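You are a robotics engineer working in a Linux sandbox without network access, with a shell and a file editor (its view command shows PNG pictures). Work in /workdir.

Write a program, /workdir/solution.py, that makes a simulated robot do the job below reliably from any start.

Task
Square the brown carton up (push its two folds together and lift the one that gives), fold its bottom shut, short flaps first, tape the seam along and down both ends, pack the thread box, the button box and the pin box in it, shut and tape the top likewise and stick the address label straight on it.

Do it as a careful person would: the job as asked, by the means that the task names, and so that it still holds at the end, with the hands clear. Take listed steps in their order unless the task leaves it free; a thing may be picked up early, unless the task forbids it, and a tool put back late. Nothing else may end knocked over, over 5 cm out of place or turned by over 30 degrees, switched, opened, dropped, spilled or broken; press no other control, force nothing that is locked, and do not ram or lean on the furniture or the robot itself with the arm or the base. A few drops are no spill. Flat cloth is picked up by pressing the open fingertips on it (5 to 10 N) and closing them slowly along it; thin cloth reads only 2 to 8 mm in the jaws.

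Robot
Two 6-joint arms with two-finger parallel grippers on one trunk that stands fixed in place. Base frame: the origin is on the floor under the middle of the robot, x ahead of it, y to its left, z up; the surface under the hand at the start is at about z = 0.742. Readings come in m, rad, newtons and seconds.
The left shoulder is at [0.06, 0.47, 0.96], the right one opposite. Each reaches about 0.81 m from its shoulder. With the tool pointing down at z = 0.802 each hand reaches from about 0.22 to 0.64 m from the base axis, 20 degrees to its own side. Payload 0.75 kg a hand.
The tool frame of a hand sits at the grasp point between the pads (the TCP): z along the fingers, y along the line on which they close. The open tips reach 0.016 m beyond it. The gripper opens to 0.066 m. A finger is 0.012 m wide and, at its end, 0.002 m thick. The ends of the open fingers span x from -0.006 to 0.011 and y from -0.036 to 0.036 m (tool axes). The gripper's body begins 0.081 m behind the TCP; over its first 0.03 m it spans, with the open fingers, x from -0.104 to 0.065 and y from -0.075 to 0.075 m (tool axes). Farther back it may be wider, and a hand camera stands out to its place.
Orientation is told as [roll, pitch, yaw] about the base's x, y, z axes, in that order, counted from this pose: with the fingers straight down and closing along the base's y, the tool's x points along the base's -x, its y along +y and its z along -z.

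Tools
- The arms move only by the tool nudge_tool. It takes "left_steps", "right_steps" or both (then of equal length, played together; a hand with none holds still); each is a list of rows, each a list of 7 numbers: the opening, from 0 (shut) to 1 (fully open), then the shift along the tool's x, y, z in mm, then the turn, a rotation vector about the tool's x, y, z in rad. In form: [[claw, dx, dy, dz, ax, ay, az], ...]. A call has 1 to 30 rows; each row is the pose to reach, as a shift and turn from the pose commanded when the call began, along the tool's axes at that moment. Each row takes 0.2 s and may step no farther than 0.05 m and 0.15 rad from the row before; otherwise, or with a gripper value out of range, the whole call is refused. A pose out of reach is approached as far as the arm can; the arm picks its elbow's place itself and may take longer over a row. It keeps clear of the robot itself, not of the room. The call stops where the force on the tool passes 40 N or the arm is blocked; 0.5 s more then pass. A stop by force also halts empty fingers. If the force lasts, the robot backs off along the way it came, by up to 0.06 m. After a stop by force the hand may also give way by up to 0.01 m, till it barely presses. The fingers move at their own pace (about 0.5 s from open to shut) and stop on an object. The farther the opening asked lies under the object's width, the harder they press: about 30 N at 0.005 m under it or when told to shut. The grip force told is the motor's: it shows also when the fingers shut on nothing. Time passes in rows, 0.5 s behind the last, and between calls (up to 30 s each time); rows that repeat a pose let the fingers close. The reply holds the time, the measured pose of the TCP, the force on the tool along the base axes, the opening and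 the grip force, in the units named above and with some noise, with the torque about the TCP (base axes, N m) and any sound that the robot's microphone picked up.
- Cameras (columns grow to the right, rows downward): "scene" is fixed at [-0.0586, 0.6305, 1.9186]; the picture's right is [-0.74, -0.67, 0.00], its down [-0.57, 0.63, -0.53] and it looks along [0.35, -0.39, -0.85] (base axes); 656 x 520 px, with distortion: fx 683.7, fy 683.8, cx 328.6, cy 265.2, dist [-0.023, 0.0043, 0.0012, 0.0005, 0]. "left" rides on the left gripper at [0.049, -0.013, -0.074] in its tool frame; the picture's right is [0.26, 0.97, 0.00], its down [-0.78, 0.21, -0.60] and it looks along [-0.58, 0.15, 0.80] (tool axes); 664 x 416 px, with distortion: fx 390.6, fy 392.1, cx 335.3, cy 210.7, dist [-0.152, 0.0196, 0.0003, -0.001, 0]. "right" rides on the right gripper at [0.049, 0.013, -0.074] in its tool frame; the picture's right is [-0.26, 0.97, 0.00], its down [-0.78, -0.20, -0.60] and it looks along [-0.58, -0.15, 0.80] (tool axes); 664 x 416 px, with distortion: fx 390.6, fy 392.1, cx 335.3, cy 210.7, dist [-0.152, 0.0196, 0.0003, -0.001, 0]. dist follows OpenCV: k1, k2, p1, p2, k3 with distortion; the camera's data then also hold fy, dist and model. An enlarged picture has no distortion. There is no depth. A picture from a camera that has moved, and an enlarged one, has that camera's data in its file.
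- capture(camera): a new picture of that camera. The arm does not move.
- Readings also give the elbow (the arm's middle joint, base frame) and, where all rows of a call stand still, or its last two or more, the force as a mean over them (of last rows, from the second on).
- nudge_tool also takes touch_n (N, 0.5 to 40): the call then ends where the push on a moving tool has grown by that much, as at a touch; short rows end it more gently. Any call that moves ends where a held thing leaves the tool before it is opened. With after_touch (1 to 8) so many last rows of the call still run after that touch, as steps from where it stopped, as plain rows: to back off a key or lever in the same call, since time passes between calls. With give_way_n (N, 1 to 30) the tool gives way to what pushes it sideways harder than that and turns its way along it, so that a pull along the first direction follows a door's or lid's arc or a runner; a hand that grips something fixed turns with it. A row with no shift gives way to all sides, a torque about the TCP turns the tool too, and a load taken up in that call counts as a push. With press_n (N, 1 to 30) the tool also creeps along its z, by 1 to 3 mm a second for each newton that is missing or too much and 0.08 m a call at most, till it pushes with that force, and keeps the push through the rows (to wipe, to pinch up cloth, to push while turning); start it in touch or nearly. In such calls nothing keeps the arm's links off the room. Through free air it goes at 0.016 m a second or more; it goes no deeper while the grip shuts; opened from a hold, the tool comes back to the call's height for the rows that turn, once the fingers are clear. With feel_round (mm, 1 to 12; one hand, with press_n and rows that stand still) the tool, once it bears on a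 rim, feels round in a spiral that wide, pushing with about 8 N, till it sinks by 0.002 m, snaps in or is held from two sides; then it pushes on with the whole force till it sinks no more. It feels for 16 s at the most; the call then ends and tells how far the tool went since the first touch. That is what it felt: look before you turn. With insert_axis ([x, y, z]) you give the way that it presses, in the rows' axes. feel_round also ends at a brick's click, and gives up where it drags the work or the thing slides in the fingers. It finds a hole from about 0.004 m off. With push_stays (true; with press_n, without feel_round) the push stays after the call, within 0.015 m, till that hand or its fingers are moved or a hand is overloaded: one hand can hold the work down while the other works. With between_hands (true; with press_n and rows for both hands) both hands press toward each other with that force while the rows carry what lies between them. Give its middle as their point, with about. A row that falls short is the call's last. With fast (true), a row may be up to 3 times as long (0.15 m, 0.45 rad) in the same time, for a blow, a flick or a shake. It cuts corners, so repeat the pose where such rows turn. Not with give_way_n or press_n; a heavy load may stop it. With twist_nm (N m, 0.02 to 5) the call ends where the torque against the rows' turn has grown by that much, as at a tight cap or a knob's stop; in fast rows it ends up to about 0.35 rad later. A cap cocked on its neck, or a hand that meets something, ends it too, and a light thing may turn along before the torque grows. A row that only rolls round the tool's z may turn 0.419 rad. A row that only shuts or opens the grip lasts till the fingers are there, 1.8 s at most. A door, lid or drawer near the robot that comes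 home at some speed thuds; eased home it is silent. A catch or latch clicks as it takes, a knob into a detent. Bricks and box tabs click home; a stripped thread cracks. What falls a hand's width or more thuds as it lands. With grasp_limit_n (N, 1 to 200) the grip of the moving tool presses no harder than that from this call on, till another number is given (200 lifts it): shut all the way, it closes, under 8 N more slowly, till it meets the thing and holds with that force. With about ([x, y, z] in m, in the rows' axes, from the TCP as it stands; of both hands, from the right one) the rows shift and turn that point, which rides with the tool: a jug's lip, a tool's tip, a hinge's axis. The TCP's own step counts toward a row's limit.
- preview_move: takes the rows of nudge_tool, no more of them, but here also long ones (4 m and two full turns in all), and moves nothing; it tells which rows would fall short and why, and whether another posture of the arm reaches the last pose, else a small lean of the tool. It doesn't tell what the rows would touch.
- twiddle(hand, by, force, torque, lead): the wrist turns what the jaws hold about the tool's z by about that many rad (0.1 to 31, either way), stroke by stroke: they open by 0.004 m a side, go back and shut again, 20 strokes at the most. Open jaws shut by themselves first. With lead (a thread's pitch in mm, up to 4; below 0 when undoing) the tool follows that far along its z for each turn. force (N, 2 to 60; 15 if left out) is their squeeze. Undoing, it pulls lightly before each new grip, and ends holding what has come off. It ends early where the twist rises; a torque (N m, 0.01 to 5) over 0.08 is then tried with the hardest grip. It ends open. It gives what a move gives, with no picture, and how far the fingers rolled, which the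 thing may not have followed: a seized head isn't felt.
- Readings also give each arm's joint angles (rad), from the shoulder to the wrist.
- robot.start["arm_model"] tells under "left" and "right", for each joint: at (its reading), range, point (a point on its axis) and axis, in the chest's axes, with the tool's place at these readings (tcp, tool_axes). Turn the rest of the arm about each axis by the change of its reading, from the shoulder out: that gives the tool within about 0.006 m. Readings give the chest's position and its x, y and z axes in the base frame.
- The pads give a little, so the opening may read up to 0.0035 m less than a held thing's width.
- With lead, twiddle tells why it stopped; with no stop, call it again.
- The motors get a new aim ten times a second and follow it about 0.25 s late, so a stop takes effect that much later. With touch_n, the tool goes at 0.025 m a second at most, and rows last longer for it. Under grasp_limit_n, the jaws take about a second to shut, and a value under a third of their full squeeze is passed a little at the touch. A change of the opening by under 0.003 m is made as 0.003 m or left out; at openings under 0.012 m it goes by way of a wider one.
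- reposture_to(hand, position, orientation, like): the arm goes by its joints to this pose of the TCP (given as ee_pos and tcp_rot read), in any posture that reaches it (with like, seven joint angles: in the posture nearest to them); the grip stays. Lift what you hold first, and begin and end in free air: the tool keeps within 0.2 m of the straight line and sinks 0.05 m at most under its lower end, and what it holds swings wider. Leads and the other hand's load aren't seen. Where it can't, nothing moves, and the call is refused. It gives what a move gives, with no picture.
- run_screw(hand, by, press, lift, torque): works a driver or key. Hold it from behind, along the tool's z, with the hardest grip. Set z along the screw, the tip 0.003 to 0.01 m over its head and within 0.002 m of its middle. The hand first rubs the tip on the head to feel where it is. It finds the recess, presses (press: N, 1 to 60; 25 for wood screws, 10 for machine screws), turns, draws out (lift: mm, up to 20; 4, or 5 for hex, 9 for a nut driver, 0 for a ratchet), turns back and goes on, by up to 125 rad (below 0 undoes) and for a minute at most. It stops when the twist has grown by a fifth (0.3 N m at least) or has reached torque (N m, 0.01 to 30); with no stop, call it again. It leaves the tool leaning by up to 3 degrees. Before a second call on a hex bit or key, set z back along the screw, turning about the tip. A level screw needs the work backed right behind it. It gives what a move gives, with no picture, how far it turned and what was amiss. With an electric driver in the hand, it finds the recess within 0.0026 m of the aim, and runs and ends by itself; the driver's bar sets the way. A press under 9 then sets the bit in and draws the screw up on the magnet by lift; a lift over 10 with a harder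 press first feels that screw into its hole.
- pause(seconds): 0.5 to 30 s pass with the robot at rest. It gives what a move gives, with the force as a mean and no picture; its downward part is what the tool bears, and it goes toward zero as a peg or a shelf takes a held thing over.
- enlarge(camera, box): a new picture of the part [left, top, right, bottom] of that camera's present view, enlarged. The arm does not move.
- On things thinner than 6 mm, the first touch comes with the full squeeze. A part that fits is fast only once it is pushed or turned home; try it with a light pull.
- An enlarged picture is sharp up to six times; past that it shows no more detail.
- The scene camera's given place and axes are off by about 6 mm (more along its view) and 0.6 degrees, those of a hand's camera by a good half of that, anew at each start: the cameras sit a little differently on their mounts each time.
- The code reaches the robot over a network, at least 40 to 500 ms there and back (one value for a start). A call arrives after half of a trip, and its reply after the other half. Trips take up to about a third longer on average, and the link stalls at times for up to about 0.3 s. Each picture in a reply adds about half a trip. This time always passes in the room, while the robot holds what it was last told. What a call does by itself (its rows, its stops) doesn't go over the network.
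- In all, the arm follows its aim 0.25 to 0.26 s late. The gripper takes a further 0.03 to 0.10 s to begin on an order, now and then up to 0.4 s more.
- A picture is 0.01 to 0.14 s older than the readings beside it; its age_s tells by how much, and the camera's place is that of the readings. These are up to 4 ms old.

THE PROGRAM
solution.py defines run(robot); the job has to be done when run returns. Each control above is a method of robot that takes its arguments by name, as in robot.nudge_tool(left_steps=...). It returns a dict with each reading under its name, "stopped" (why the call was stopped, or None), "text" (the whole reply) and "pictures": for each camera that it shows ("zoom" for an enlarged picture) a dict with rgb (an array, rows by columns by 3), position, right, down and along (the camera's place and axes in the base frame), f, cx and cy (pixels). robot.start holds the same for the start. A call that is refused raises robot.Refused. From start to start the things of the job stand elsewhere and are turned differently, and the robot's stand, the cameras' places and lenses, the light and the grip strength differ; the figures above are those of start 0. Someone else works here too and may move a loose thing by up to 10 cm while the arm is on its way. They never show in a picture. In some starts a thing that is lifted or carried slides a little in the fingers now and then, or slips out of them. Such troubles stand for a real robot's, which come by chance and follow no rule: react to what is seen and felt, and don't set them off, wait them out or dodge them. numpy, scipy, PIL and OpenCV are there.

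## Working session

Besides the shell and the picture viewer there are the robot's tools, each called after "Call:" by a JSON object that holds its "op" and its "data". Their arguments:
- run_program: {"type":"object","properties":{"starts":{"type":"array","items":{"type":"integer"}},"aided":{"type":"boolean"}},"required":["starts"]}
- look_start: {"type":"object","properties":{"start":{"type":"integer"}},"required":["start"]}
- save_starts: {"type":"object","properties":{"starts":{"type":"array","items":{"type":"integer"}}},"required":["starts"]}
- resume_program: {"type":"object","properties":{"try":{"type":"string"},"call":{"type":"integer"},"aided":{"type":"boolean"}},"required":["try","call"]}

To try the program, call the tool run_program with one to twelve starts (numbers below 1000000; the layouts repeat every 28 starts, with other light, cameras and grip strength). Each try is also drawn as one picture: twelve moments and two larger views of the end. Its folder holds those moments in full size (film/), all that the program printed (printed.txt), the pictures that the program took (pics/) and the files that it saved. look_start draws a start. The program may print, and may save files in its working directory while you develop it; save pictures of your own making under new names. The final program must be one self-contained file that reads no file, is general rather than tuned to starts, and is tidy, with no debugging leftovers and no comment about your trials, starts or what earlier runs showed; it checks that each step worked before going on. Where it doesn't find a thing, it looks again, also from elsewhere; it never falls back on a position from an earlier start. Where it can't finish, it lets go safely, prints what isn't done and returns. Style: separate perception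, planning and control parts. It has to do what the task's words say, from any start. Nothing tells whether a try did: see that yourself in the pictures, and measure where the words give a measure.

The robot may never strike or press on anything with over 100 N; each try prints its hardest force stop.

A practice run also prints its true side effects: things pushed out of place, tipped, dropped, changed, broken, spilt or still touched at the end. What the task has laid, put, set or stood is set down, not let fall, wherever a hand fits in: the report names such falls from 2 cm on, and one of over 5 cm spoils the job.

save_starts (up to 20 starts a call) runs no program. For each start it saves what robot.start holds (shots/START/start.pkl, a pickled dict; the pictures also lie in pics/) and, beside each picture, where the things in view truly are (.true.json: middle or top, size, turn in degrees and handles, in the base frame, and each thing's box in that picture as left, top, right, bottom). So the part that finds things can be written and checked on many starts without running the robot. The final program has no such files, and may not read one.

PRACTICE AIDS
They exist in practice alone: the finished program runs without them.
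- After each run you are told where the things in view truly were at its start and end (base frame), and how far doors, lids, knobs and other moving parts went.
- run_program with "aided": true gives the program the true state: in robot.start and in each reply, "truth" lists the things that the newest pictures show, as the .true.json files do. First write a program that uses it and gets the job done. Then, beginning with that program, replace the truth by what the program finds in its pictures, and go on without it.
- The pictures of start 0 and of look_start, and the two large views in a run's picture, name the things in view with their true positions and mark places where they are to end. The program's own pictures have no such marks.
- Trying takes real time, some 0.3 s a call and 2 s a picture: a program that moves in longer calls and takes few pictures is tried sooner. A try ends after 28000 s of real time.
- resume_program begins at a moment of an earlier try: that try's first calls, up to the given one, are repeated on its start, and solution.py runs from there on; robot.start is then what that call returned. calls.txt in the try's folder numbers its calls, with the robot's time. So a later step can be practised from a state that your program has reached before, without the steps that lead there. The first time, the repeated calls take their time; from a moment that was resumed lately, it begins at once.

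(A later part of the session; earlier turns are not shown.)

```bash
cd /workdir && ls && cat solution.py && wc -l src/* && cat dev/build.py
```

```text
bak
dev
pics
runs
shots
solution.py
src
start0
view
import sys; sys.path.insert(0,'/workdir/dev')
from harness import *
_move=Arms.move
def venture(s,paths,step,lag):
    P=G['place']; c=P.things[CARTON]
    for i,goals in enumerate(zip(*paths.values())):
        s.move(dict(zip(paths,goals)),step=step,hold=1); peek(P,f'st{i}',c)
Arms.venture=venture
def run(robot): full(robot,'097_start15/3',5)
   139 src/10_geometry.py
   137 src/20_arm.py
   432 src/30_vision.py
   296 src/35_shapes.py
   104 src/40_calibration.py
   201 src/50_planning.py
   235 src/55_paths.py
   420 src/56_paths2.py
   296 src/60_control.py
    97 src/70_workplace.py
   128 src/80_survey.py
   237 src/82_square.py
   234 src/84_close.py
   143 src/86_pack.py
   192 src/90_run.py
  3291 total
"""concatenates src/*.py; 'load()' execs them with true file names"""
import glob,types,sys
def files(): return sorted(glob.glob('/workdir/src/*.py'))
def text(): return '\n\n\n'.join(open(f).read().strip('\n') for f in files())+'\n'
def load(name='sol'):
    m=types.ModuleType(name); sys.modules[name]=m
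    for f in files(): exec(compile(open(f).read(),f,'exec'),m.__dict__)
    return m
if __name__=='__main__': open('/workdir/solution.py','w').write(text())
```

```bash
cd /workdir && cat src/60_control.py src/70_workplace.py
```

```text
# ======================================================================================
# Control
# ======================================================================================

class Stopped(Trouble):
    """The robot ended a move early."""


class Hand:
    """What is known of one arm. Poses are true ones, save sent and read, which are the robot's."""

    def __init__(self, side):
        self.side = side
        self.offsets = np.zeros(6)
        self.read_q = self.read = self.opening = self.force = None
        self.aim = Goal(grip=1.0, push=ZERO)
        self.sent, self.in_step = None, False
        self.rubbing, self.bias = np.zeros(6), np.zeros(6)
        self.let_go()

    def let_go(self):
        self.load, self.load_centre = 0.0, ZERO
        self.holding = self.held = self.cargo = self.tool_point = self.upright = None

    def hold(self, name, thing, balls):
        """Notes where the held thing is now; the balls cover it in its own frame."""
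        self.holding, self.held = name, thing.carried(self.pose, HOME)
        self.cargo = cargo_of(self.held, balls)

    def take_reading(self, reply):
        signs = vec(-1, 1, 1, -1, 1, -1) if self.side == LEFT else 1
        self.read_q = np.delete(reply[self.side + "_joint angles"], 2) * signs
        R = Rotation.from_euler("xyz", reply[self.side + "_tcp_rot"]).as_matrix() @ DOWN
        self.read = (np.array(reply[self.side + "_ee_pos"], float), R)
        self.opening = reply[self.side + "_grip_width"]
        self.force = np.array(reply[self.side + "_contact_force"], float)

    @property
    def q(self):
        return self.read_q + self.offsets

    @property
    def pose(self):
        return corrected(self.side, self.read_q, self.offsets, self.read)

    @property
    def aimed_q(self):
        q = nearest_form(posture(self.side, self.aim.p, self.aim.R), self.q)
        return self.q if np.isnan(q).any() else q

    @property
    def tips(self):
        p, R = self.pose
        return p + TIP * R[:, 2]

    def point(self, pose=None):
        p, R = pose or self.pose
        return p if self.tool_point is None else p + R @ self.tool_point

    def distance(self, goal):
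        p, R = self.pose
        return norm(goal.p - p) + 0.1 * norm(rotvec(goal.R.T @ R))

    def nearest(self, commands):
        return int(np.argmin([self.distance(command.goal) for command in commands]))

    def commands(self, path):
        """The poses to send so that the hand follows the path in spite of sag and friction."""
        p, R, pushes = (np.array([getattr(goal, key) for goal in path])
                        for key in ("p", "R", "push"))
        start = self.aimed_q
        q = joint_path(self.side, p, R, start)
        if joint_room(q).min() < 0:
            raise Trouble(f"the {self.side} hand cannot reach {p[joint_room(q).argmin()].round(3)}")
        chain = Chain(self.side, q)
        point = self.point((chain.p, chain.R))
        travel = np.diff(q, axis=0, prepend=start[None])
        if self.tool_point is None:
            gain = np.diff(pushes, axis=0, prepend=self.aim.push[None])
            travel += chain.torques(point, gain) / JOINT_STIFFNESS
        rubbing = [self.rubbing]
        for step in travel:
            rubbing.append(np.clip(rubbing[-1] + step / 0.003, -1, 1))
        torques = chain.torques(point, pushes) - chain.weight_torques(self.load, self.load_centre)
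        sag = torques / JOINT_STIFFNESS
        lag = (JOINT_FRICTION + JOINT_DRAG * np.abs(sag)) * rubbing[1:]
        sent = Chain(self.side, q - self.offsets + self.bias + sag + lag)
        return [Command(*entry) for entry in zip(sent.p, sent.R, path, rubbing[1:])]


class Command(NamedTuple):
    """The pose that is sent for a goal, and the way in which each joint then rubs (-1 to 1)."""
    p: np.ndarray
    R: np.ndarray
    goal: Goal
    rubbing: np.ndarray

    @property
    def lead(self):
        return self.p - self.goal.p


def steps_between(a, b, step, spin):
    return int(np.ceil(max(norm(b.p - a.p) / step, norm(rotvec(a.R.T @ b.R)) / spin) - 1e-6))


class Arms:
    """Moves the two hands along paths."""

    def __init__(self, robot):
        self.robot = robot
        self.hands = {side: Hand(side) for side in SIDES}
        self.sounds = []
        self._note(robot.start)
        for hand in self.hands.values():
            hand.sent = hand.read
            hand.aim = Goal(*hand.pose, 1.0, ZERO)

    def __getitem__(self, side):
        return self.hands[side]

    def _note(self, reply):
        if "left_ee_pos" in reply:
            for hand in self.hands.values():
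                hand.take_reading(reply)
        self.sounds += str(reply.get("heard") or "").replace(",", " ").split()

    def call(self, tool, **arguments):
        try:
            reply = getattr(self.robot, tool)(**arguments)
        except self.robot.Refused as refusal:
            raise Trouble(f"{tool} was refused: {refusal}") from None
        self._note(reply)
        return reply

    def wait(self, seconds):
        self.call("pause", seconds=seconds)

    def calibrate(self, side, offsets):
        hand = self[side]
        p, R = corrected(side, hand.aimed_q - hand.offsets, offsets - hand.offsets, hand.aim[:2])
        hand.aim, hand.offsets = hand.aim._replace(p=p, R=R), offsets

    def get_in_step(self, side):
        """In free air: sends a whole pose, so that what the robot was told is known again."""
        hand = self[side]
        if hand.in_step:
            return
        p, R = hand.read[0] + 0.015 * Z, hand.read[1]
        try:
            self.call("reposture_to", hand=side, position=p.tolist(),
                      orientation=Rotation.from_matrix(R @ DOWN).as_euler("xyz").tolist())
        except Trouble:
            return
        hand.sent, hand.in_step, hand.bias = (p, R), True, np.zeros(6)
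        hand.aim = Goal(*hand.pose, hand.aim.grip, ZERO)

    def move(self, paths, step=0.03, spin=0.12, hold=0, restarts=0, **options):
        """Plays a goal or a list of goals for each hand named in paths, all in time.

        After a stop it goes on from where the hands are, so many times as restarts allows.
        """
        paths = self._fill(paths, step, spin, hold)
        rows = self._limit({side: self[side].commands(path) for side, path in paths.items()})
        count = len(next(iter(rows.values())))
        turning = max(sum(norm(rotvec(a.R.T @ b.R)) for a, b in zip(row, row[1:]))
                      for row in rows.values())
        size = int(np.ceil(count / np.ceil(count / (30 if turning < 2.5 else 18))))
        for first in range(0, count, size):
            part = {side: row[first:first + size] for side, row in rows.items()}
            try:
                self._send(part, options)
            except Stopped:
                if not restarts:
                    raise
                done = first + max(self[side].nearest(row) for side, row in part.items())
                self.move({side: [command.goal for command in row[done:]] for side, row in rows.items()},
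                          step, spin, 0, restarts - 1, **options)
                return

    def _fill(self, paths, step, spin, hold):
        filled = {side: [self[side].aim] for side in paths}
        for goals in zip(*([path] if isinstance(path, Goal) else path for path in paths.values())):
            ends = [(path[-1], Goal(*(old if new is None else new
                                      for old, new in zip(path[-1], goal))))
                    for path, goal in zip(filled.values(), goals)]
            count = max(max(steps_between(a, b, step, spin), int(np.ceil(
                norm(b.push - a.push) / 4 - 1e-6)), 1) for a, b in ends)
            for path, (a, b) in zip(filled.values(), ends):
                path += [between(a, b, share)._replace(push=a.push + share * (b.push - a.push))
                         for share in np.arange(1, count + 1) / count]
        return {side: path[1:] + path[-1:] * hold for side, path in filled.items()}

    def _limit(self, rows):
        """Splits the steps that are too long for the robot, or too sudden for a loaded arm."""
        limited = {side: [Command(*self[side].sent, self[side].aim, None)] for side in rows}
        loaded = any(self[side].load for side in rows)
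        for commands in zip(*rows.values()):
            ends = [(row[-1], command) for row, command in zip(limited.values(), commands)]
            count = max(max(steps_between(a, b, 0.049, 0.148),
                            1 + loaded * int(norm(b.lead - a.lead) / 0.008)) for a, b in ends)
            for row, (a, b) in zip(limited.values(), ends):
                row += [between(a, b, share) for share in np.arange(1, count + 1) / count]
        return {side: row[1:] for side, row in limited.items()}

    def _send(self, rows, options):
        steps = {}
        for side, row in rows.items():
            p, R = self[side].sent
            steps[side + "_steps"] = [
                np.r_[c.goal.grip, 1000 * R.T @ (c.p - p), rotvec(R.T @ c.R)].tolist() for c in row]
        reply = self.call("nudge_tool", **steps, **options)
        short = "out of reach" in reply["text"]
        for side, row in rows.items():
            hand, last = self[side], row[-1]
            if reply["stopped"] or short:
                last, hand.in_step = row[hand.nearest(row)], False
            hand.sent, hand.aim, hand.rubbing = last[:2], last.goal, last.rubbing
        if "commanded pose is now the measured" in reply["text"]:
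            for hand in self.hands.values():
                hand.sent, hand.aim = hand.read, Goal(*hand.pose, hand.aim.grip, ZERO)
        for hand in (self[side] for side in rows):
            if hand.distance(hand.aim) > 0.07:
                short, hand.in_step = True, False
        for hand in self.hands.values():
            if hand.holding not in (None, LABEL) and hand.opening < 0.012:
                lost = hand.holding
                hand.let_go()
                raise Trouble(f"the {lost} has slipped out of the fingers")
        if reply["stopped"] or short:
            raise Stopped(reply["stopped"] or "a hand could not follow its path")

    def venture(self, paths, step, lag):
        """Plays paths goal by goal; if a hand is held up, all go back the way they came."""
        ways_back = {side: [] for side in paths}
        try:
            for goals in zip(*paths.values()):
                for side, way in ways_back.items():
                    way.insert(0, self[side].aim._replace(push=ZERO))
                self.move(dict(zip(paths, goals)), step=step, hold=1)
                print("lag", [round(1000 * norm(self[side].pose[0] - self[side].aim.p)) for side in paths])
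                if max(norm(self[side].pose[0] - self[side].aim.p) for side in paths) > lag:
                    raise Stopped("a hand was held up")
        except Stopped:
            self.move(ways_back, step=step, restarts=2)
            raise

    def shift(self, side, by, **options):
        aim = self[side].aim
        R = within_reach(side, aim.p + by, aim.R, ZERO, reach=0.598)
        self.move({side: Goal(aim.p + by, R)}, **options)

    def lower(self, side, goal):
        """Goes down to a goal, or until the hand is held up."""
        hand = self[side]
        for stage in self._fill({side: goal}, 0.006, 0.1, 0)[side]:
            if hand.pose[0][2] - hand.aim.p[2] > 0.008:
                return
            self.move({side: stage})

    def grip(self, side, opening, hold=3, **options):
        self.move({side: Goal(grip=opening)}, hold=hold, **options)

    def settle(self, *sides, tolerance=0.001):
        """In free air: works off what the hands still lack of their aims."""
        for _ in range(3):
            paths = {}
            for hand in (self[side] for side in sides):
                if norm(hand.point() - hand.point(hand.aim[:2])) > tolerance:
                    error = hand.aimed_q - hand.q
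                    error[np.abs(error) < 0.001] = 0
                    rubbing = np.where(error != 0, np.sign(error), hand.rubbing)
                    hand.bias = np.clip(
                        hand.bias + error * np.where(rubbing * hand.rubbing > 0, 1, 0.5), -0.06, 0.06)
                    hand.rubbing, paths[hand.side] = rubbing, hand.aim
            if not paths:
                return
            self.move(paths)

    def level(self, side, height):
        """Works a hand to a height in small steps."""
        for _ in range(6):
            lack = height - self[side].pose[0][2]
            if abs(lack) > 0.0005:
                self.shift(side, np.clip(0.7 * lack, -0.002, 0.002) * Z)

    def feel(self, side, direction, distance=0.03, step=0.003):
        """Steps in a direction until the hand stays behind; returns where, or None."""
        hand, least = self[side], np.inf
        for _ in range(int(distance / step) + 1):
            self.shift(side, step * direction)
            lag = (hand.aim.p - hand.pose[0]) @ direction
            if lag - least > 0.9 * step:
                return hand.pose[0]
            least = min(lag, least + 0.0005)
        return None
class Workplace:
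    """The arms, the cameras and what is known of the things on the table."""

    def __init__(self, robot):
        self.arms = Arms(robot)
        self.scene = {k: v for k, v in robot.start["pictures"]["scene"].items()}
        self.scene_eye = camera_pose(self.scene)[0]
        self.calibration = None
        self.things = {}
        self.gun_lift = self.gun_home = self.gun_heading = self.closing_spot = None
        self.stiffness = 1.0
        self.tumbled, self.carton_before = set(), []
        self.fixtures = {"table": TABLE, "clutter": CLUTTER, "poster": backdrop(0.56)}

    def blocks(self, skip=()):
        return (STAND + [block for name, block in self.fixtures.items() if name not in skip]
                + [block for name, thing in self.things.items() if name not in skip
                   for block in thing.blocks()])

    def others(self, name):
        return [thing for other, thing in self.things.items() if other != name]

    def fixed(self, without=None, boxes=False):
        """What the hands must keep clear of wherever they work, the table aside."""
        return Obstacles(self.blocks(("table", "mat", CARTON, LABEL, without, *(() if boxes else BOX_SIZES))))

    def put_down(self, side):
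        hand = self.arms[side]
        self.things[hand.holding] = hand.held.carried(HOME, hand.pose)
        hand.let_go()

    def obstacles(self, side, skip=()):
        other = self.arms[OTHER[side]]
        return Obstacles(self.blocks(skip),
                         Chain(other.side, other.q).balls(other.aim.grip, other.cargo))

    def travel(self, side, goal, skip=(), room=0.025):
        self.arms.get_in_step(side)
        route = plan_route(self.arms[side], goal, self.obstacles(side, skip), room)
        self.arms.move({side: route}, step=0.04, spin=0.14)

    def withdraw(self, side):
        """Eases a hand off whatever it touches or pinches, and backs it away."""
        hand = self.arms[side]
        p, R = hand.pose
        grip = 0.0 if hand.holding else min(1.0, hand.opening / JAW + 0.2)
        steps = [p - 0.03 * R[:, 2] + 0.015 * Z, p - 0.05 * R[:, 2] + 0.04 * Z]
        for goal in [Goal(p, R, grip, ZERO)] + [
                Goal(point, within_reach(side, point, R, ZERO)) for point in steps]:
            with suppress(Trouble):
                self.arms.move({side: goal}, step=0.01, hold=2)

    def take_places(self, goals):
        """Takes hands to their goals, after moving an arm aside that is in the way of one."""
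        for side, goal in goals.items():
            mine = Chain(side, posture(side, goal.p, goal.R)).balls(1.0, self.arms[side].cargo)
            if gap_between(mine, self.obstacles(side).balls) < 0.03:
                self.rest(OTHER[side], around(goal.p, 0.1))
        for side, goal in goals.items():
            self.travel(side, goal)

    def rest(self, side, targets):
        self.travel(side, plan_rest(self.arms[side], targets, self.obstacles(side), self.scene_eye))

    def shoot(self, camera, box=None):
        if box is None:
            picture = self.arms.call("capture", camera=camera)["pictures"][camera]
        else:
            picture = self.arms.call("enlarge", camera=camera, box=box)["pictures"]["zoom"]
        centres, radii = zip(*(Chain(side, self.arms[side].q).silhouette(
            self.arms[side].opening / JAW) for side in SIDES))
        q = None if camera == "scene" else self.arms[camera].read_q
        return Shot(camera, picture, q, (np.vstack(centres), np.concatenate(radii)))

    def shoot_closely(self, point, radius):
        """An enlarged picture of the scene camera round a point, or the whole if that is off it."""
        position, axes = camera_pose(self.scene)
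        x, y, depth = (point - position) @ axes
        centre = self.scene["f"] * vec(x, y) / depth + (self.scene["cx"], self.scene["cy"])
        half = max(self.scene["f"] * radius / depth, 45) * vec(1.2, 1)
        size = self.scene["rgb"].shape[1::-1]
        low, high = np.clip(centre - half, 0, size), np.clip(centre + half, 0, size)
        if (high - low).min() < 40:
            return self.shoot("scene")
        return self.shoot("scene", [int(v) for v in (*low, *high)])

    def view(self, camera):
        return self.calibration.view(self.shoot(camera))

    def close_view(self, point, radius):
        return self.calibration.view(self.shoot_closely(point, radius))

    def look(self, side, point, radius, direction, distance=0.27):
        """Takes the hand's camera to a place from which it sees round a point; gives its view."""
        self.travel(side, plan_look(self.arms[side], around(point, radius), direction, distance,
                                    self.obstacles(side), self.scene_eye))
        return self.view(side)
```

```bash
cd /workdir && cat src/84_close.py src/90_run.py
```

```text
def fold_flaps(place, short):
    """Folds a pair of the upper flaps farther than they are to stay, as they spring back."""
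    arms, carton = place.arms, place.things[CARTON]
    paths, count, cost = folding_paths(carton, short, place.fixed())
    print("fold", cost)
    place.take_places({side: path[0] for side, path in paths.items()})
    if carton_has_moved(place):
        return
    arms.settle(*SIDES)
    arms.venture({side: path[1:count] for side, path in paths.items()}, 0.008, 0.03)
    arms.wait(15)
    arms.move({side: path[count:] for side, path in paths.items()}, step=0.02)
    pair = SHORT_FLAPS if short else LONG_FLAPS
    joints = carton.joints.copy()
    joints[list(pair)] = 85 if short else 52
    place.things[CARTON] = carton.at(joints=joints)
    inspect(place, loose=pair)


def note_gun(hand, gun):
    hand.hold(GUN, gun, GUN_BALLS)
    hand.load, hand.load_centre = GUN_MASS, hand.held.p
    hand.tool_point, hand.upright = hand.held.point(ROLLER), hand.held.R[:, 2]


def measure_gun(place, views):
    """Finds how the gun lies in the right hand; tells whether it is fit for taping."""
    hand = place.arms[RIGHT]
    if abs(hand.opening - HANDLE_WIDTH) > 0.006:
        return False
    expected = hand.held.carried(HOME, hand.pose)
    gun, fit = fit_held_gun(expected, hand.pose, views, list(place.things.values()))
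    print("gun", round(float(fit), 2), (expected.R.T @ (gun.point(ROLLER) - expected.point(ROLLER)) * 1000).round(), np.degrees(rotvec(expected.R.T @ gun.R)).round())
    if fit < 0.3:
        return False
    note_gun(hand, gun)
    return norm(rotvec(hand.held.R @ HANGING_GUN.R.T)) < np.radians(14)


def gun_views(place):
    return [place.view(RIGHT), place.close_view(place.things[GUN].point(GUN_GRASP), 0.22)]


def swing_gun(place, angle):
    """Swings the gun about its roll, where it lies."""
    arms, gun = place.arms, place.things[GUN]
    path = easiest(RIGHT, gun_swings(gun, angle), place.fixed(without=GUN))[0]
    place.take_places({RIGHT: path[0]})
    path = last_look(place, GUN, gun_views(place), path)
    if not path:
        return
    arms.move({RIGHT: path[0]})
    arms.settle(RIGHT)
    arms.move({RIGHT: path[1:3]}, step=0.01, hold=1)
    arms.move({RIGHT: path[3:]}, step=0.008)
    place.things[GUN] = swung(gun, angle)
    locate(place, GUN, gun_views(place))


def take_gun(place):
    """Grips the gun by its handle; lifted, it swings down until it bears on the palm."""
    arms, hand, gun = place.arms, place.arms[RIGHT], place.things[GUN]
    angle = plan_gun_swing(gun, place.fixed(without=GUN))
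    if angle:
        if place.gun_heading is None:
            place.gun_heading = heading(gun.R[:, 0])
        swing_gun(place, angle)
        return
    path = easiest(RIGHT, gun_grasps(gun), place.fixed(without=GUN))[0]
    place.take_places({RIGHT: path[0]})
    path = last_look(place, GUN, gun_views(place), path)
    if not path:
        return
    goal, gun = path[1], place.things[GUN]
    arms.move({RIGHT: goal.by(0.025 * Z)})
    arms.settle(RIGHT)
    arms.move({RIGHT: goal}, step=0.01)
    arms.grip(RIGHT, 0.0, hold=6, grasp_limit_n=SWINGING_GRIP)
    if abs(hand.opening - HANDLE_WIDTH) > 0.006:
        raise Trouble("the fingers missed the handle of the gun")
    lift = gun_lift(goal, gun, place.fixed(without=GUN))
    if place.gun_home is None:
        place.gun_lift, place.gun_home = lift, gun
    del place.things[GUN]
    hand.hold(GUN, HANGING_GUN.carried(HOME, hand.pose), GUN_BALLS)
    arms.move({RIGHT: lift[1]}, step=0.008, restarts=2)
    hand.load, hand.load_centre = GUN_MASS, vec(0.05, 0, 0.03)
    arms.move({RIGHT: lift[2:]}, step=0.005, restarts=2)


def put_gun(place):
    """Lays the gun down where it was taken from; it swings back as its roller meets the table."""
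    arms, hand = place.arms, place.arms[RIGHT]
    home, down, low, high = place.gun_lift
    place.travel(RIGHT, high)
    hand.tool_point = None
    arms.move({RIGHT: low}, step=0.01, restarts=2)
    arms.move({RIGHT: down}, step=0.005, restarts=2)
    hand.load = 0.0
    arms.move({RIGHT: home}, step=0.008, restarts=2)
    hand.let_go()
    place.things[GUN], place.gun_home = place.gun_home, None
    arms.grip(RIGHT, 0.6)
    arms.shift(RIGHT, 0.08 * Z)
    locate(place, GUN, gun_views(place))


def bear_down(place, path, force):
    """Brings the left hand down along a path to the top of the carton, and keeps it pressed."""
    arms, goal = place.arms, path[-1]
    arms.settle(LEFT)
    arms.move({LEFT: [goal.by(0.025 * Z), goal.by(push=-5 * Z), goal.by(push=-force * Z)]}, step=0.01)
    print("bear", (arms[LEFT].pose[0] - goal.p).round(4))
    if abs(arms[LEFT].pose[0][2] - goal.p[2]) > 0.008:
        raise Trouble("the left hand did not come to rest on the shut flaps")


def lift_off(place):
    """Lifts the left hand off the carton; its tips are drawn back first, as they may have sunk in."""
    aim = place.arms[LEFT].aim
    back, share = unit(-aim.R[:, 2] * vec(1, 1, 0)), norm(aim.push) / 16
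    place.arms.move({LEFT: [aim.by(by * back, push=share * (pull * back - down * Z))
                            for by, pull, down in EASING_OFF]}, step=0.002, hold=1)
    place.arms.shift(LEFT, 0.06 * Z)


def shove_within_reach(place, costs):
    """Presses on the shut carton and slides it, if the next step is too hard where it stands."""
    for _ in range(3):
        carton = place.things[CARTON]
        shift = plan_shove(carton, costs, place.fixed(boxes=True), place.fixed(without=GUN),
                           place.things["mat"])
        print("shove", shift)
        if shift is None:
            return
        hold = easiest(LEFT, seam_holds(carton), place.fixed())[0]
        place.rest(RIGHT, around(carton.top, 0.15))
        place.travel(LEFT, hold[0])
        if not carton_has_moved(place):
            bear_down(place, hold, 10)
            place.arms.move({LEFT: [hold[1].by(shift, push=force * unit(shift) - 10 * Z)
                                    for force in (4, 0)]}, step=0.005)
            lift_off(place)
            place.things[CARTON] = carton.at(carton.p + shift)
            inspect(place)


def roll(place, stages, hold=0):
    """Takes the gun through stages of the taping; gives the sounds that it made."""
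    arms, heard = place.arms, len(place.arms.sounds)
    arms.move({RIGHT: taping_path(place.things[CARTON], arms[RIGHT].held, stages)},
              step=0.006, spin=0.05, hold=hold, restarts=1)
    return arms.sounds[heard:]


def start_strip(place):
    """Rolls tape up the far end and on to the long flaps, which the left hand holds shut."""
    arms, hand, carton = place.arms, place.arms[RIGHT], place.things[CARTON]
    note_gun(hand, hand.held.carried(HOME, hand.pose))
    arms.grip(RIGHT, 0.0, grasp_limit_n=200)
    hold = easiest(LEFT, seam_holds(carton), place.fixed())[0]
    place.take_places({LEFT: hold[0], RIGHT: taping_path(carton, hand.held, TAPE_NEAR)[0]})
    if carton_has_moved(place):
        return False
    bear_down(place, hold, 16)
    place.things[CARTON] = place.things[CARTON].with_joints(UPPER, 90, 90, 90, 90)
    if not measure_gun(place, [place.view(LEFT), place.close_view(hand.point() + 0.07 * Z, 0.2)]):
        raise Trouble("the gun is not in the hand as it should be")
    roll(place, TAPE_NEAR[1:])
    arms.settle(RIGHT, tolerance=0.003)
    roll(place, TAPE_UP, hold=2)
    for stages in (TAPE_OVER, TAPE_IN):
        roll(place, stages)
        arms.settle(RIGHT, tolerance=0.004)
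    roll(place, TAPE_ON)
    return True


def run_strip(place):
    lift_off(place)
    hold = easiest(LEFT, side_holds(place.things[CARTON]), place.fixed())[0]
    place.travel(LEFT, hold[0])
    bear_down(place, hold, 16)
    roll(place, TAPE_ALONG)


def press_on_end(place):
    """Presses the roller on the near end somewhat harder than the tape needs to unwind.

    Pressed there, the gun turns in the fingers and prises them open. Gives the force, and how
    much lower the roller then is than the hand's pose tells.
    """
    hand, carton = place.arms[RIGHT], place.things[CARTON]
    along, above, rise, _, down = TAPE_PRESS[0]
    opening, sunk, heard = hand.opening, 0.004, []
    for force in END_PRESSES:
        unwinding = "rip" in heard
        heard += roll(place, [(along, above + 0.85 * sunk, rise, force, down)])
        beyond = (hand.point() - carton.top) @ carton.u + ROLLER_AT_END
        sunk = 0.004 + 1.1 * max(beyond, 0)
        if force >= 5 and unwinding or force >= 8 and hand.opening - opening > 0.003:
            break
    return force, sunk


def end_strip(place):
    """Rolls the tape down the near end, and tilts the gun until its teeth cut it."""
    roll(place, TAPE_OFF)
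    place.arms.settle(RIGHT, tolerance=0.004)
    force, sunk = press_on_end(place)
    along, _, rise, _, down = TAPE_PRESS[0]
    roll(place, [(along, sunk - TAPE_TAIL, rise, force, down)])
    for rise in (44, 52, 60, 68):
        if "snap" in roll(place, [(along, sunk - TAPE_TAIL, rise, min(force, 7), 0)]):
            break
    roll(place, TAPE_AWAY[:2])
    lift_off(place)
    place.rest(LEFT, around(place.things[CARTON].top, 0.15))
    roll(place, TAPE_AWAY[2:])


def tape_is_on(place):
    """Looks at the seam and both ends of the carton."""
    carton = place.things[CARTON]
    views = [place.look(side, carton.top + sign * 0.09 * carton.u, 0.06, -sign * carton.u - 1.2 * Z, 0.22)
             for side, sign in zip(SIDES, (-1, 1))]
    for side in SIDES:
        place.rest(side, around(carton.top, 0.15))
    views.insert(0, place.close_view(carton.centre, 0.2))
    if not track(place, views):
        views += inspect(place)
    marks = tape_marks(place.things[CARTON], views)
    print("tape", marks.round(2))
    return not (marks < 0.08).any()
def recover(place):
    for side in SIDES:
        place.withdraw(side)


def persist(place, step, done, look_again, tries=6):
    """Repeats a step until it is seen to be done."""
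    reason, troubled = "it did not work", False
    for _ in range(tries):
        try:
            if troubled:
                recover(place)
                look_again(place)
                if done(place):
                    return
            troubled = False
            step(place)
            if done(place):
                return
        except FAILURES as trouble:
            reason, troubled = trouble, True
            print(f"Trying again, as {trouble}.")
    raise Trouble(reason)


def look_for_carton(place):
    """Finds the carton again, flat or opened to any angle, and with its flaps as they are."""
    carton = place.things[CARTON]
    if carton.R[2, 2] > 0.5:
        covered = carton.joints[list(LONG_FLAPS)].min() > 30
        flaps = LONG_FLAPS if covered else LONG_FLAPS + SHORT_FLAPS
        spot_carton(place, place.carton_before)
        inspect(place, flaps if carton.is_rigid else (0, *flaps), place.carton_before)
    elif carton.corner_angle > 50:
        spot_carton(place)
        inspect(place, loose=(0,))
    else:
        find_lost(place, BOX_SIZES)
        place.things[CARTON] = carton.with_joints(0, max(carton.corner_angle, 8))
        inspect(place, loose=(0,))


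def square_carton(place):
    rises = itertools.cycle(TIP_RISES)

    def step(place):
        if place.things[CARTON].corner_angle < 12:
            lay_out(place)
        square_up(place, dict(zip(SIDES, next(rises))))

    persist(place, step, lambda place: place.things[CARTON].corner_angle > 78, look_for_carton, 9)


def stand_carton(place):
    def step(place):
        if place.things[CARTON].corner_angle < 65:
            square_carton(place)
        stand_up(place)

    persist(place, step, lambda place: place.things[CARTON].R[2, 2] > 0.9, look_for_carton)


def bring_to_closing_place(place):
    """Draws the carton to where the hands can shut and tape it, unless they can where it is."""
    carton = place.things[CARTON]
    if place.closing_spot and apart(carton, place.closing_spot) < 0.008:
        return
    target, leeways = closing_place(place, carton.is_rigid), itertools.count(0.5, 0.4)

    def cost(carton):
        costs = (top_costs if carton.is_rigid else bottom_costs)(carton, place.fixed(without=GUN))
        return standing_cost(carton, place.fixed(boxes=True), place.things["mat"]) + sum(costs)

    def is_there(place):
        carton = place.things[CARTON]
        print("closing place", carton.centre.round(3), round(heading(carton.u)), target.centre.round(3), round(heading(target.u)), round(cost(carton), 2), round(cost(target), 2))
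        return apart(carton, target) < 0.012 or cost(carton) < cost(target) + next(leeways)

    if not is_there(place):
        persist(place, lambda place: draw_along(place, target), is_there, look_for_carton)
    place.closing_spot = place.things[CARTON]


def shut_flaps(place):
    for short, pair, angle in ((True, SHORT_FLAPS, 74), (False, LONG_FLAPS, 36)):
        def step(place):
            if place.things[CARTON].joints[UPPER + BACK] < 15:
                bring_to_closing_place(place)
            fold_flaps(place, short)

        persist(place, step, lambda place: place.things[CARTON].joints[list(pair)].min() > angle,
                look_for_carton)


def tape_up(place):
    hand = place.arms[RIGHT]

    def find_gun(place):
        find_lost(place, [GUN])
        if GUN in place.things:
            locate(place, GUN, gun_views(place))

    def return_gun(place):
        if hand.holding:
            persist(place, put_gun, lambda place: not hand.holding, find_gun)

    def step(place):
        if not hand.holding:
            shove_within_reach(place, taping_costs)
            persist(place, take_gun, lambda place: hand.holding, find_gun, 8)
        if start_strip(place):
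            run_strip(place)
            end_strip(place)
            return_gun(place)

    def look_again(place):
        return_gun(place)
        find_gun(place)
        look_for_carton(place)

    persist(place, step, lambda place: not hand.holding and tape_is_on(place), look_again, 5)


def turn_carton_over(place):
    persist(place, turn_over, lambda place: place.things[CARTON].is_rigid, look_for_carton)


def pack_boxes(place):
    for name in PACKING:
        persist(place, lambda place: pack(place, name), lambda place: is_packed(place, name),
                inspect)


def stick_label(place):
    def step(place):
        shove_within_reach(place, labelling_costs)
        if not place.arms[RIGHT].holding:
            take_label(place)
        if place.arms[RIGHT].holding:
            lay_label(place)

    persist(place, step, lambda place: LABEL in place.things, inspect)
    if not label_is_on(place):
        raise Trouble("the label does not lie straight on the carton")


def tidy_up(place):
    """Swings the gun back if it had to be swung to be reached, and takes the hands away."""
    def lack(place):
        return wrap(place.gun_heading - heading(place.things[GUN].R[:, 0]))

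    if place.gun_heading is not None and abs(lack(place)) > 15:
        persist(place, lambda place: swing_gun(place, lack(place)),
                lambda place: abs(lack(place)) < 15, lambda place: locate(place, GUN, scan(place)))
    for side in SIDES:
        place.rest(side, around(place.things[CARTON].top, 0.15))


def give_up(place):
    """Backs off and sets down what the hands hold."""
    recover(place)
    try:
        if place.arms[LEFT].holding:
            set_box_down(place, footprint(place.things[CARTON]))
        if place.arms[RIGHT].holding == GUN:
            put_gun(place)
        if place.arms[RIGHT].holding == LABEL:
            place.travel(RIGHT, next(label_grasps(place.things[FEEDER]))[0]._replace(grip=0.0))
            place.arms.grip(RIGHT, 1.0)
    except FAILURES as trouble:
        print(f"A hand still holds something, as {trouble}.")


STEPS = ((calibrate, "finding the mat"), (survey, "finding the things"),
         (square_carton, "squaring the carton up"), (stand_carton, "standing it up"),
         (shut_flaps, "shutting its bottom"), (tape_up, "taping its bottom"),
         (turn_carton_over, "turning it over"), (pack_boxes, "packing the boxes"),
         (bring_to_closing_place, "turning it round"), (shut_flaps, "shutting its top"),
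         (tape_up, "taping its top"), (stick_label, "sticking the label on"),
         (tidy_up, "tidying up"))


def run(robot):
    place = Workplace(robot)
    for index, (step, _) in enumerate(STEPS):
        try:
            step(place)
        except FAILURES as trouble:
            give_up(place)
            left = ", ".join(name for _, name in STEPS[index:])
            print(f"Stopped, as {trouble}. Not done: {left}.")
            return
```

Call:
{"op": "resume_program", "data": {"try": "097_start15", "call": 169, "aided": true}}

```text
start 15: the program ran to its end; ended at 430 s after 60 calls; force stops 0; side effects: none; picture: runs/098_start15/film.png
truly, at the start (base frame, m): brown carton middle [0.463, 0.07, 0.744], turned -90.0 degrees; thread box middle [0.415, 0.301, 0.757], turned -29.0 degrees; brown carton inside top [0.421, 0.07, 0.815], turned -90.0 degrees; button box middle [0.637, 0.262, 0.756], turned -46.0 degrees; pin box middle [0.379, 0.451, 0.753], turned -121.0 degrees; address label middle [0.354, -0.325, 0.815], turned -98.0 degrees; brown carton back bottom flap middle [0.378, -0.07, 0.753], turned to 0.0 degrees (shut 90.0, open 0.0); brown carton left bottom flap middle [0.383, 0.1, 0.75], turned to 0.0 degrees (shut 90.0, open 0.0); brown carton front bottom flap middle [0.379, 0.07, 0.744], turned to 0.0 degrees (shut 90.0, open 0.0); brown carton back wall middle [0.462, -0.07, 0.753], turned to 178.0 degrees (shut 90.0, open 0.0); brown carton left wall middle [0.463, 0.1, 0.75], turned to 2.0 degrees (shut 90.0, open 0.0); brown carton left top flap middle [0.543, 0.099, 0.75], turned to 0.0 degrees (shut 90.0, open 0.0); brown carton back top flap middle [0.546, -0.071, 0.753], turned to 0.0 degrees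 (shut 90.0, open 0.0); brown carton front top flap middle [0.547, 0.069, 0.744], turned to 0.0 degrees (shut 90.0, open 0.0); label feeder middle [0.386, -0.329, 0.777], turned -98.0 degrees
truly, at the end (base frame, m): brown carton middle [0.388, -0.154, 0.861], turned -29.0 degrees; thread box middle [0.576, 0.381, 0.757], turned 2.0 degrees; brown carton inside top [0.423, -0.091, 0.903], turned -29.0 degrees; button box middle [0.637, 0.262, 0.756], turned -46.0 degrees; pin box middle [0.379, 0.451, 0.753], turned -121.0 degrees; address label middle [0.354, -0.325, 0.815], turned -98.0 degrees; brown carton front bottom flap middle [0.402, -0.129, 0.931], turned to 53.1 degrees (shut 90.0, open 0.0); brown carton back bottom flap middle [0.447, -0.054, 0.932], turned to 50.6 degrees (shut 90.0, open 0.0); brown carton left bottom flap middle [0.366, -0.061, 0.906], turned to 88.1 degrees (shut 90.0, open 0.0); brown carton right bottom flap middle [0.483, -0.124, 0.907], turned to 88.0 degrees (shut 90.0, open 0.0); brown carton left wall middle [0.335, -0.043, 0.861], turned to 88.4 degrees (shut 90.0, open 0.0); brown carton back wall middle [0.461, -0.03, 0.861], turned to 91.6 degrees (shut 90.0, open 0.0); brown carton right wall middle [0.514, -0.141, 0.861], turned to 88.4 degrees (shut 90.0, open 0.0); brown carton front top flap middle [0.389, -0.154, 0.777], turned to 1.5 degrees (shut 90.0, open 0.0); brown carton left top flap middle [0.335, -0.043, 0.781], turned to 0.0 degrees (shut 90.0, open 0.0); brown carton right top flap middle [0.514, -0.142, 0.781], turned to -0.0 degrees (shut 90.0, open 0.0)
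truly, parts that move: brown carton back bottom flap turns from 90 (shut) to 0 (open) degrees: 0 at the start, -1.1 to 87.3 on the way, 50.6 at the end; brown carton left bottom flap turns from 90 (shut) to 0 (open) degrees: 0 at the start, 0 to 144 on the way, 88.1 at the end; brown carton front bottom flap turns from 90 (shut) to 0 (open) degrees: 0 at the start, -0.8 to 90.3 on the way, 53.1 at the end; brown carton back wall turns from 90 (shut) to 0 (open) degrees: 178 at the start, 45 to 178 on the way, 91.6 at the end; brown carton left wall turns from 90 (shut) to 0 (open) degrees: 2 at the start, 2 to 135 on the way, 88.4 at the end; brown carton left top flap turns from 90 (shut) to 0 (open) degrees: 0 at the start, 0 to 0 on the way, 0 at the end; brown carton back top flap turns from 90 (shut) to 0 (open) degrees: 0 at the start, -0.7 to 7.7 on the way, -0.4 at the end; brown carton front top flap turns from 90 (shut) to 0 (open) degrees: 0 at the start, -0.5 to 4.7 on the way, 1.5 at the end
```

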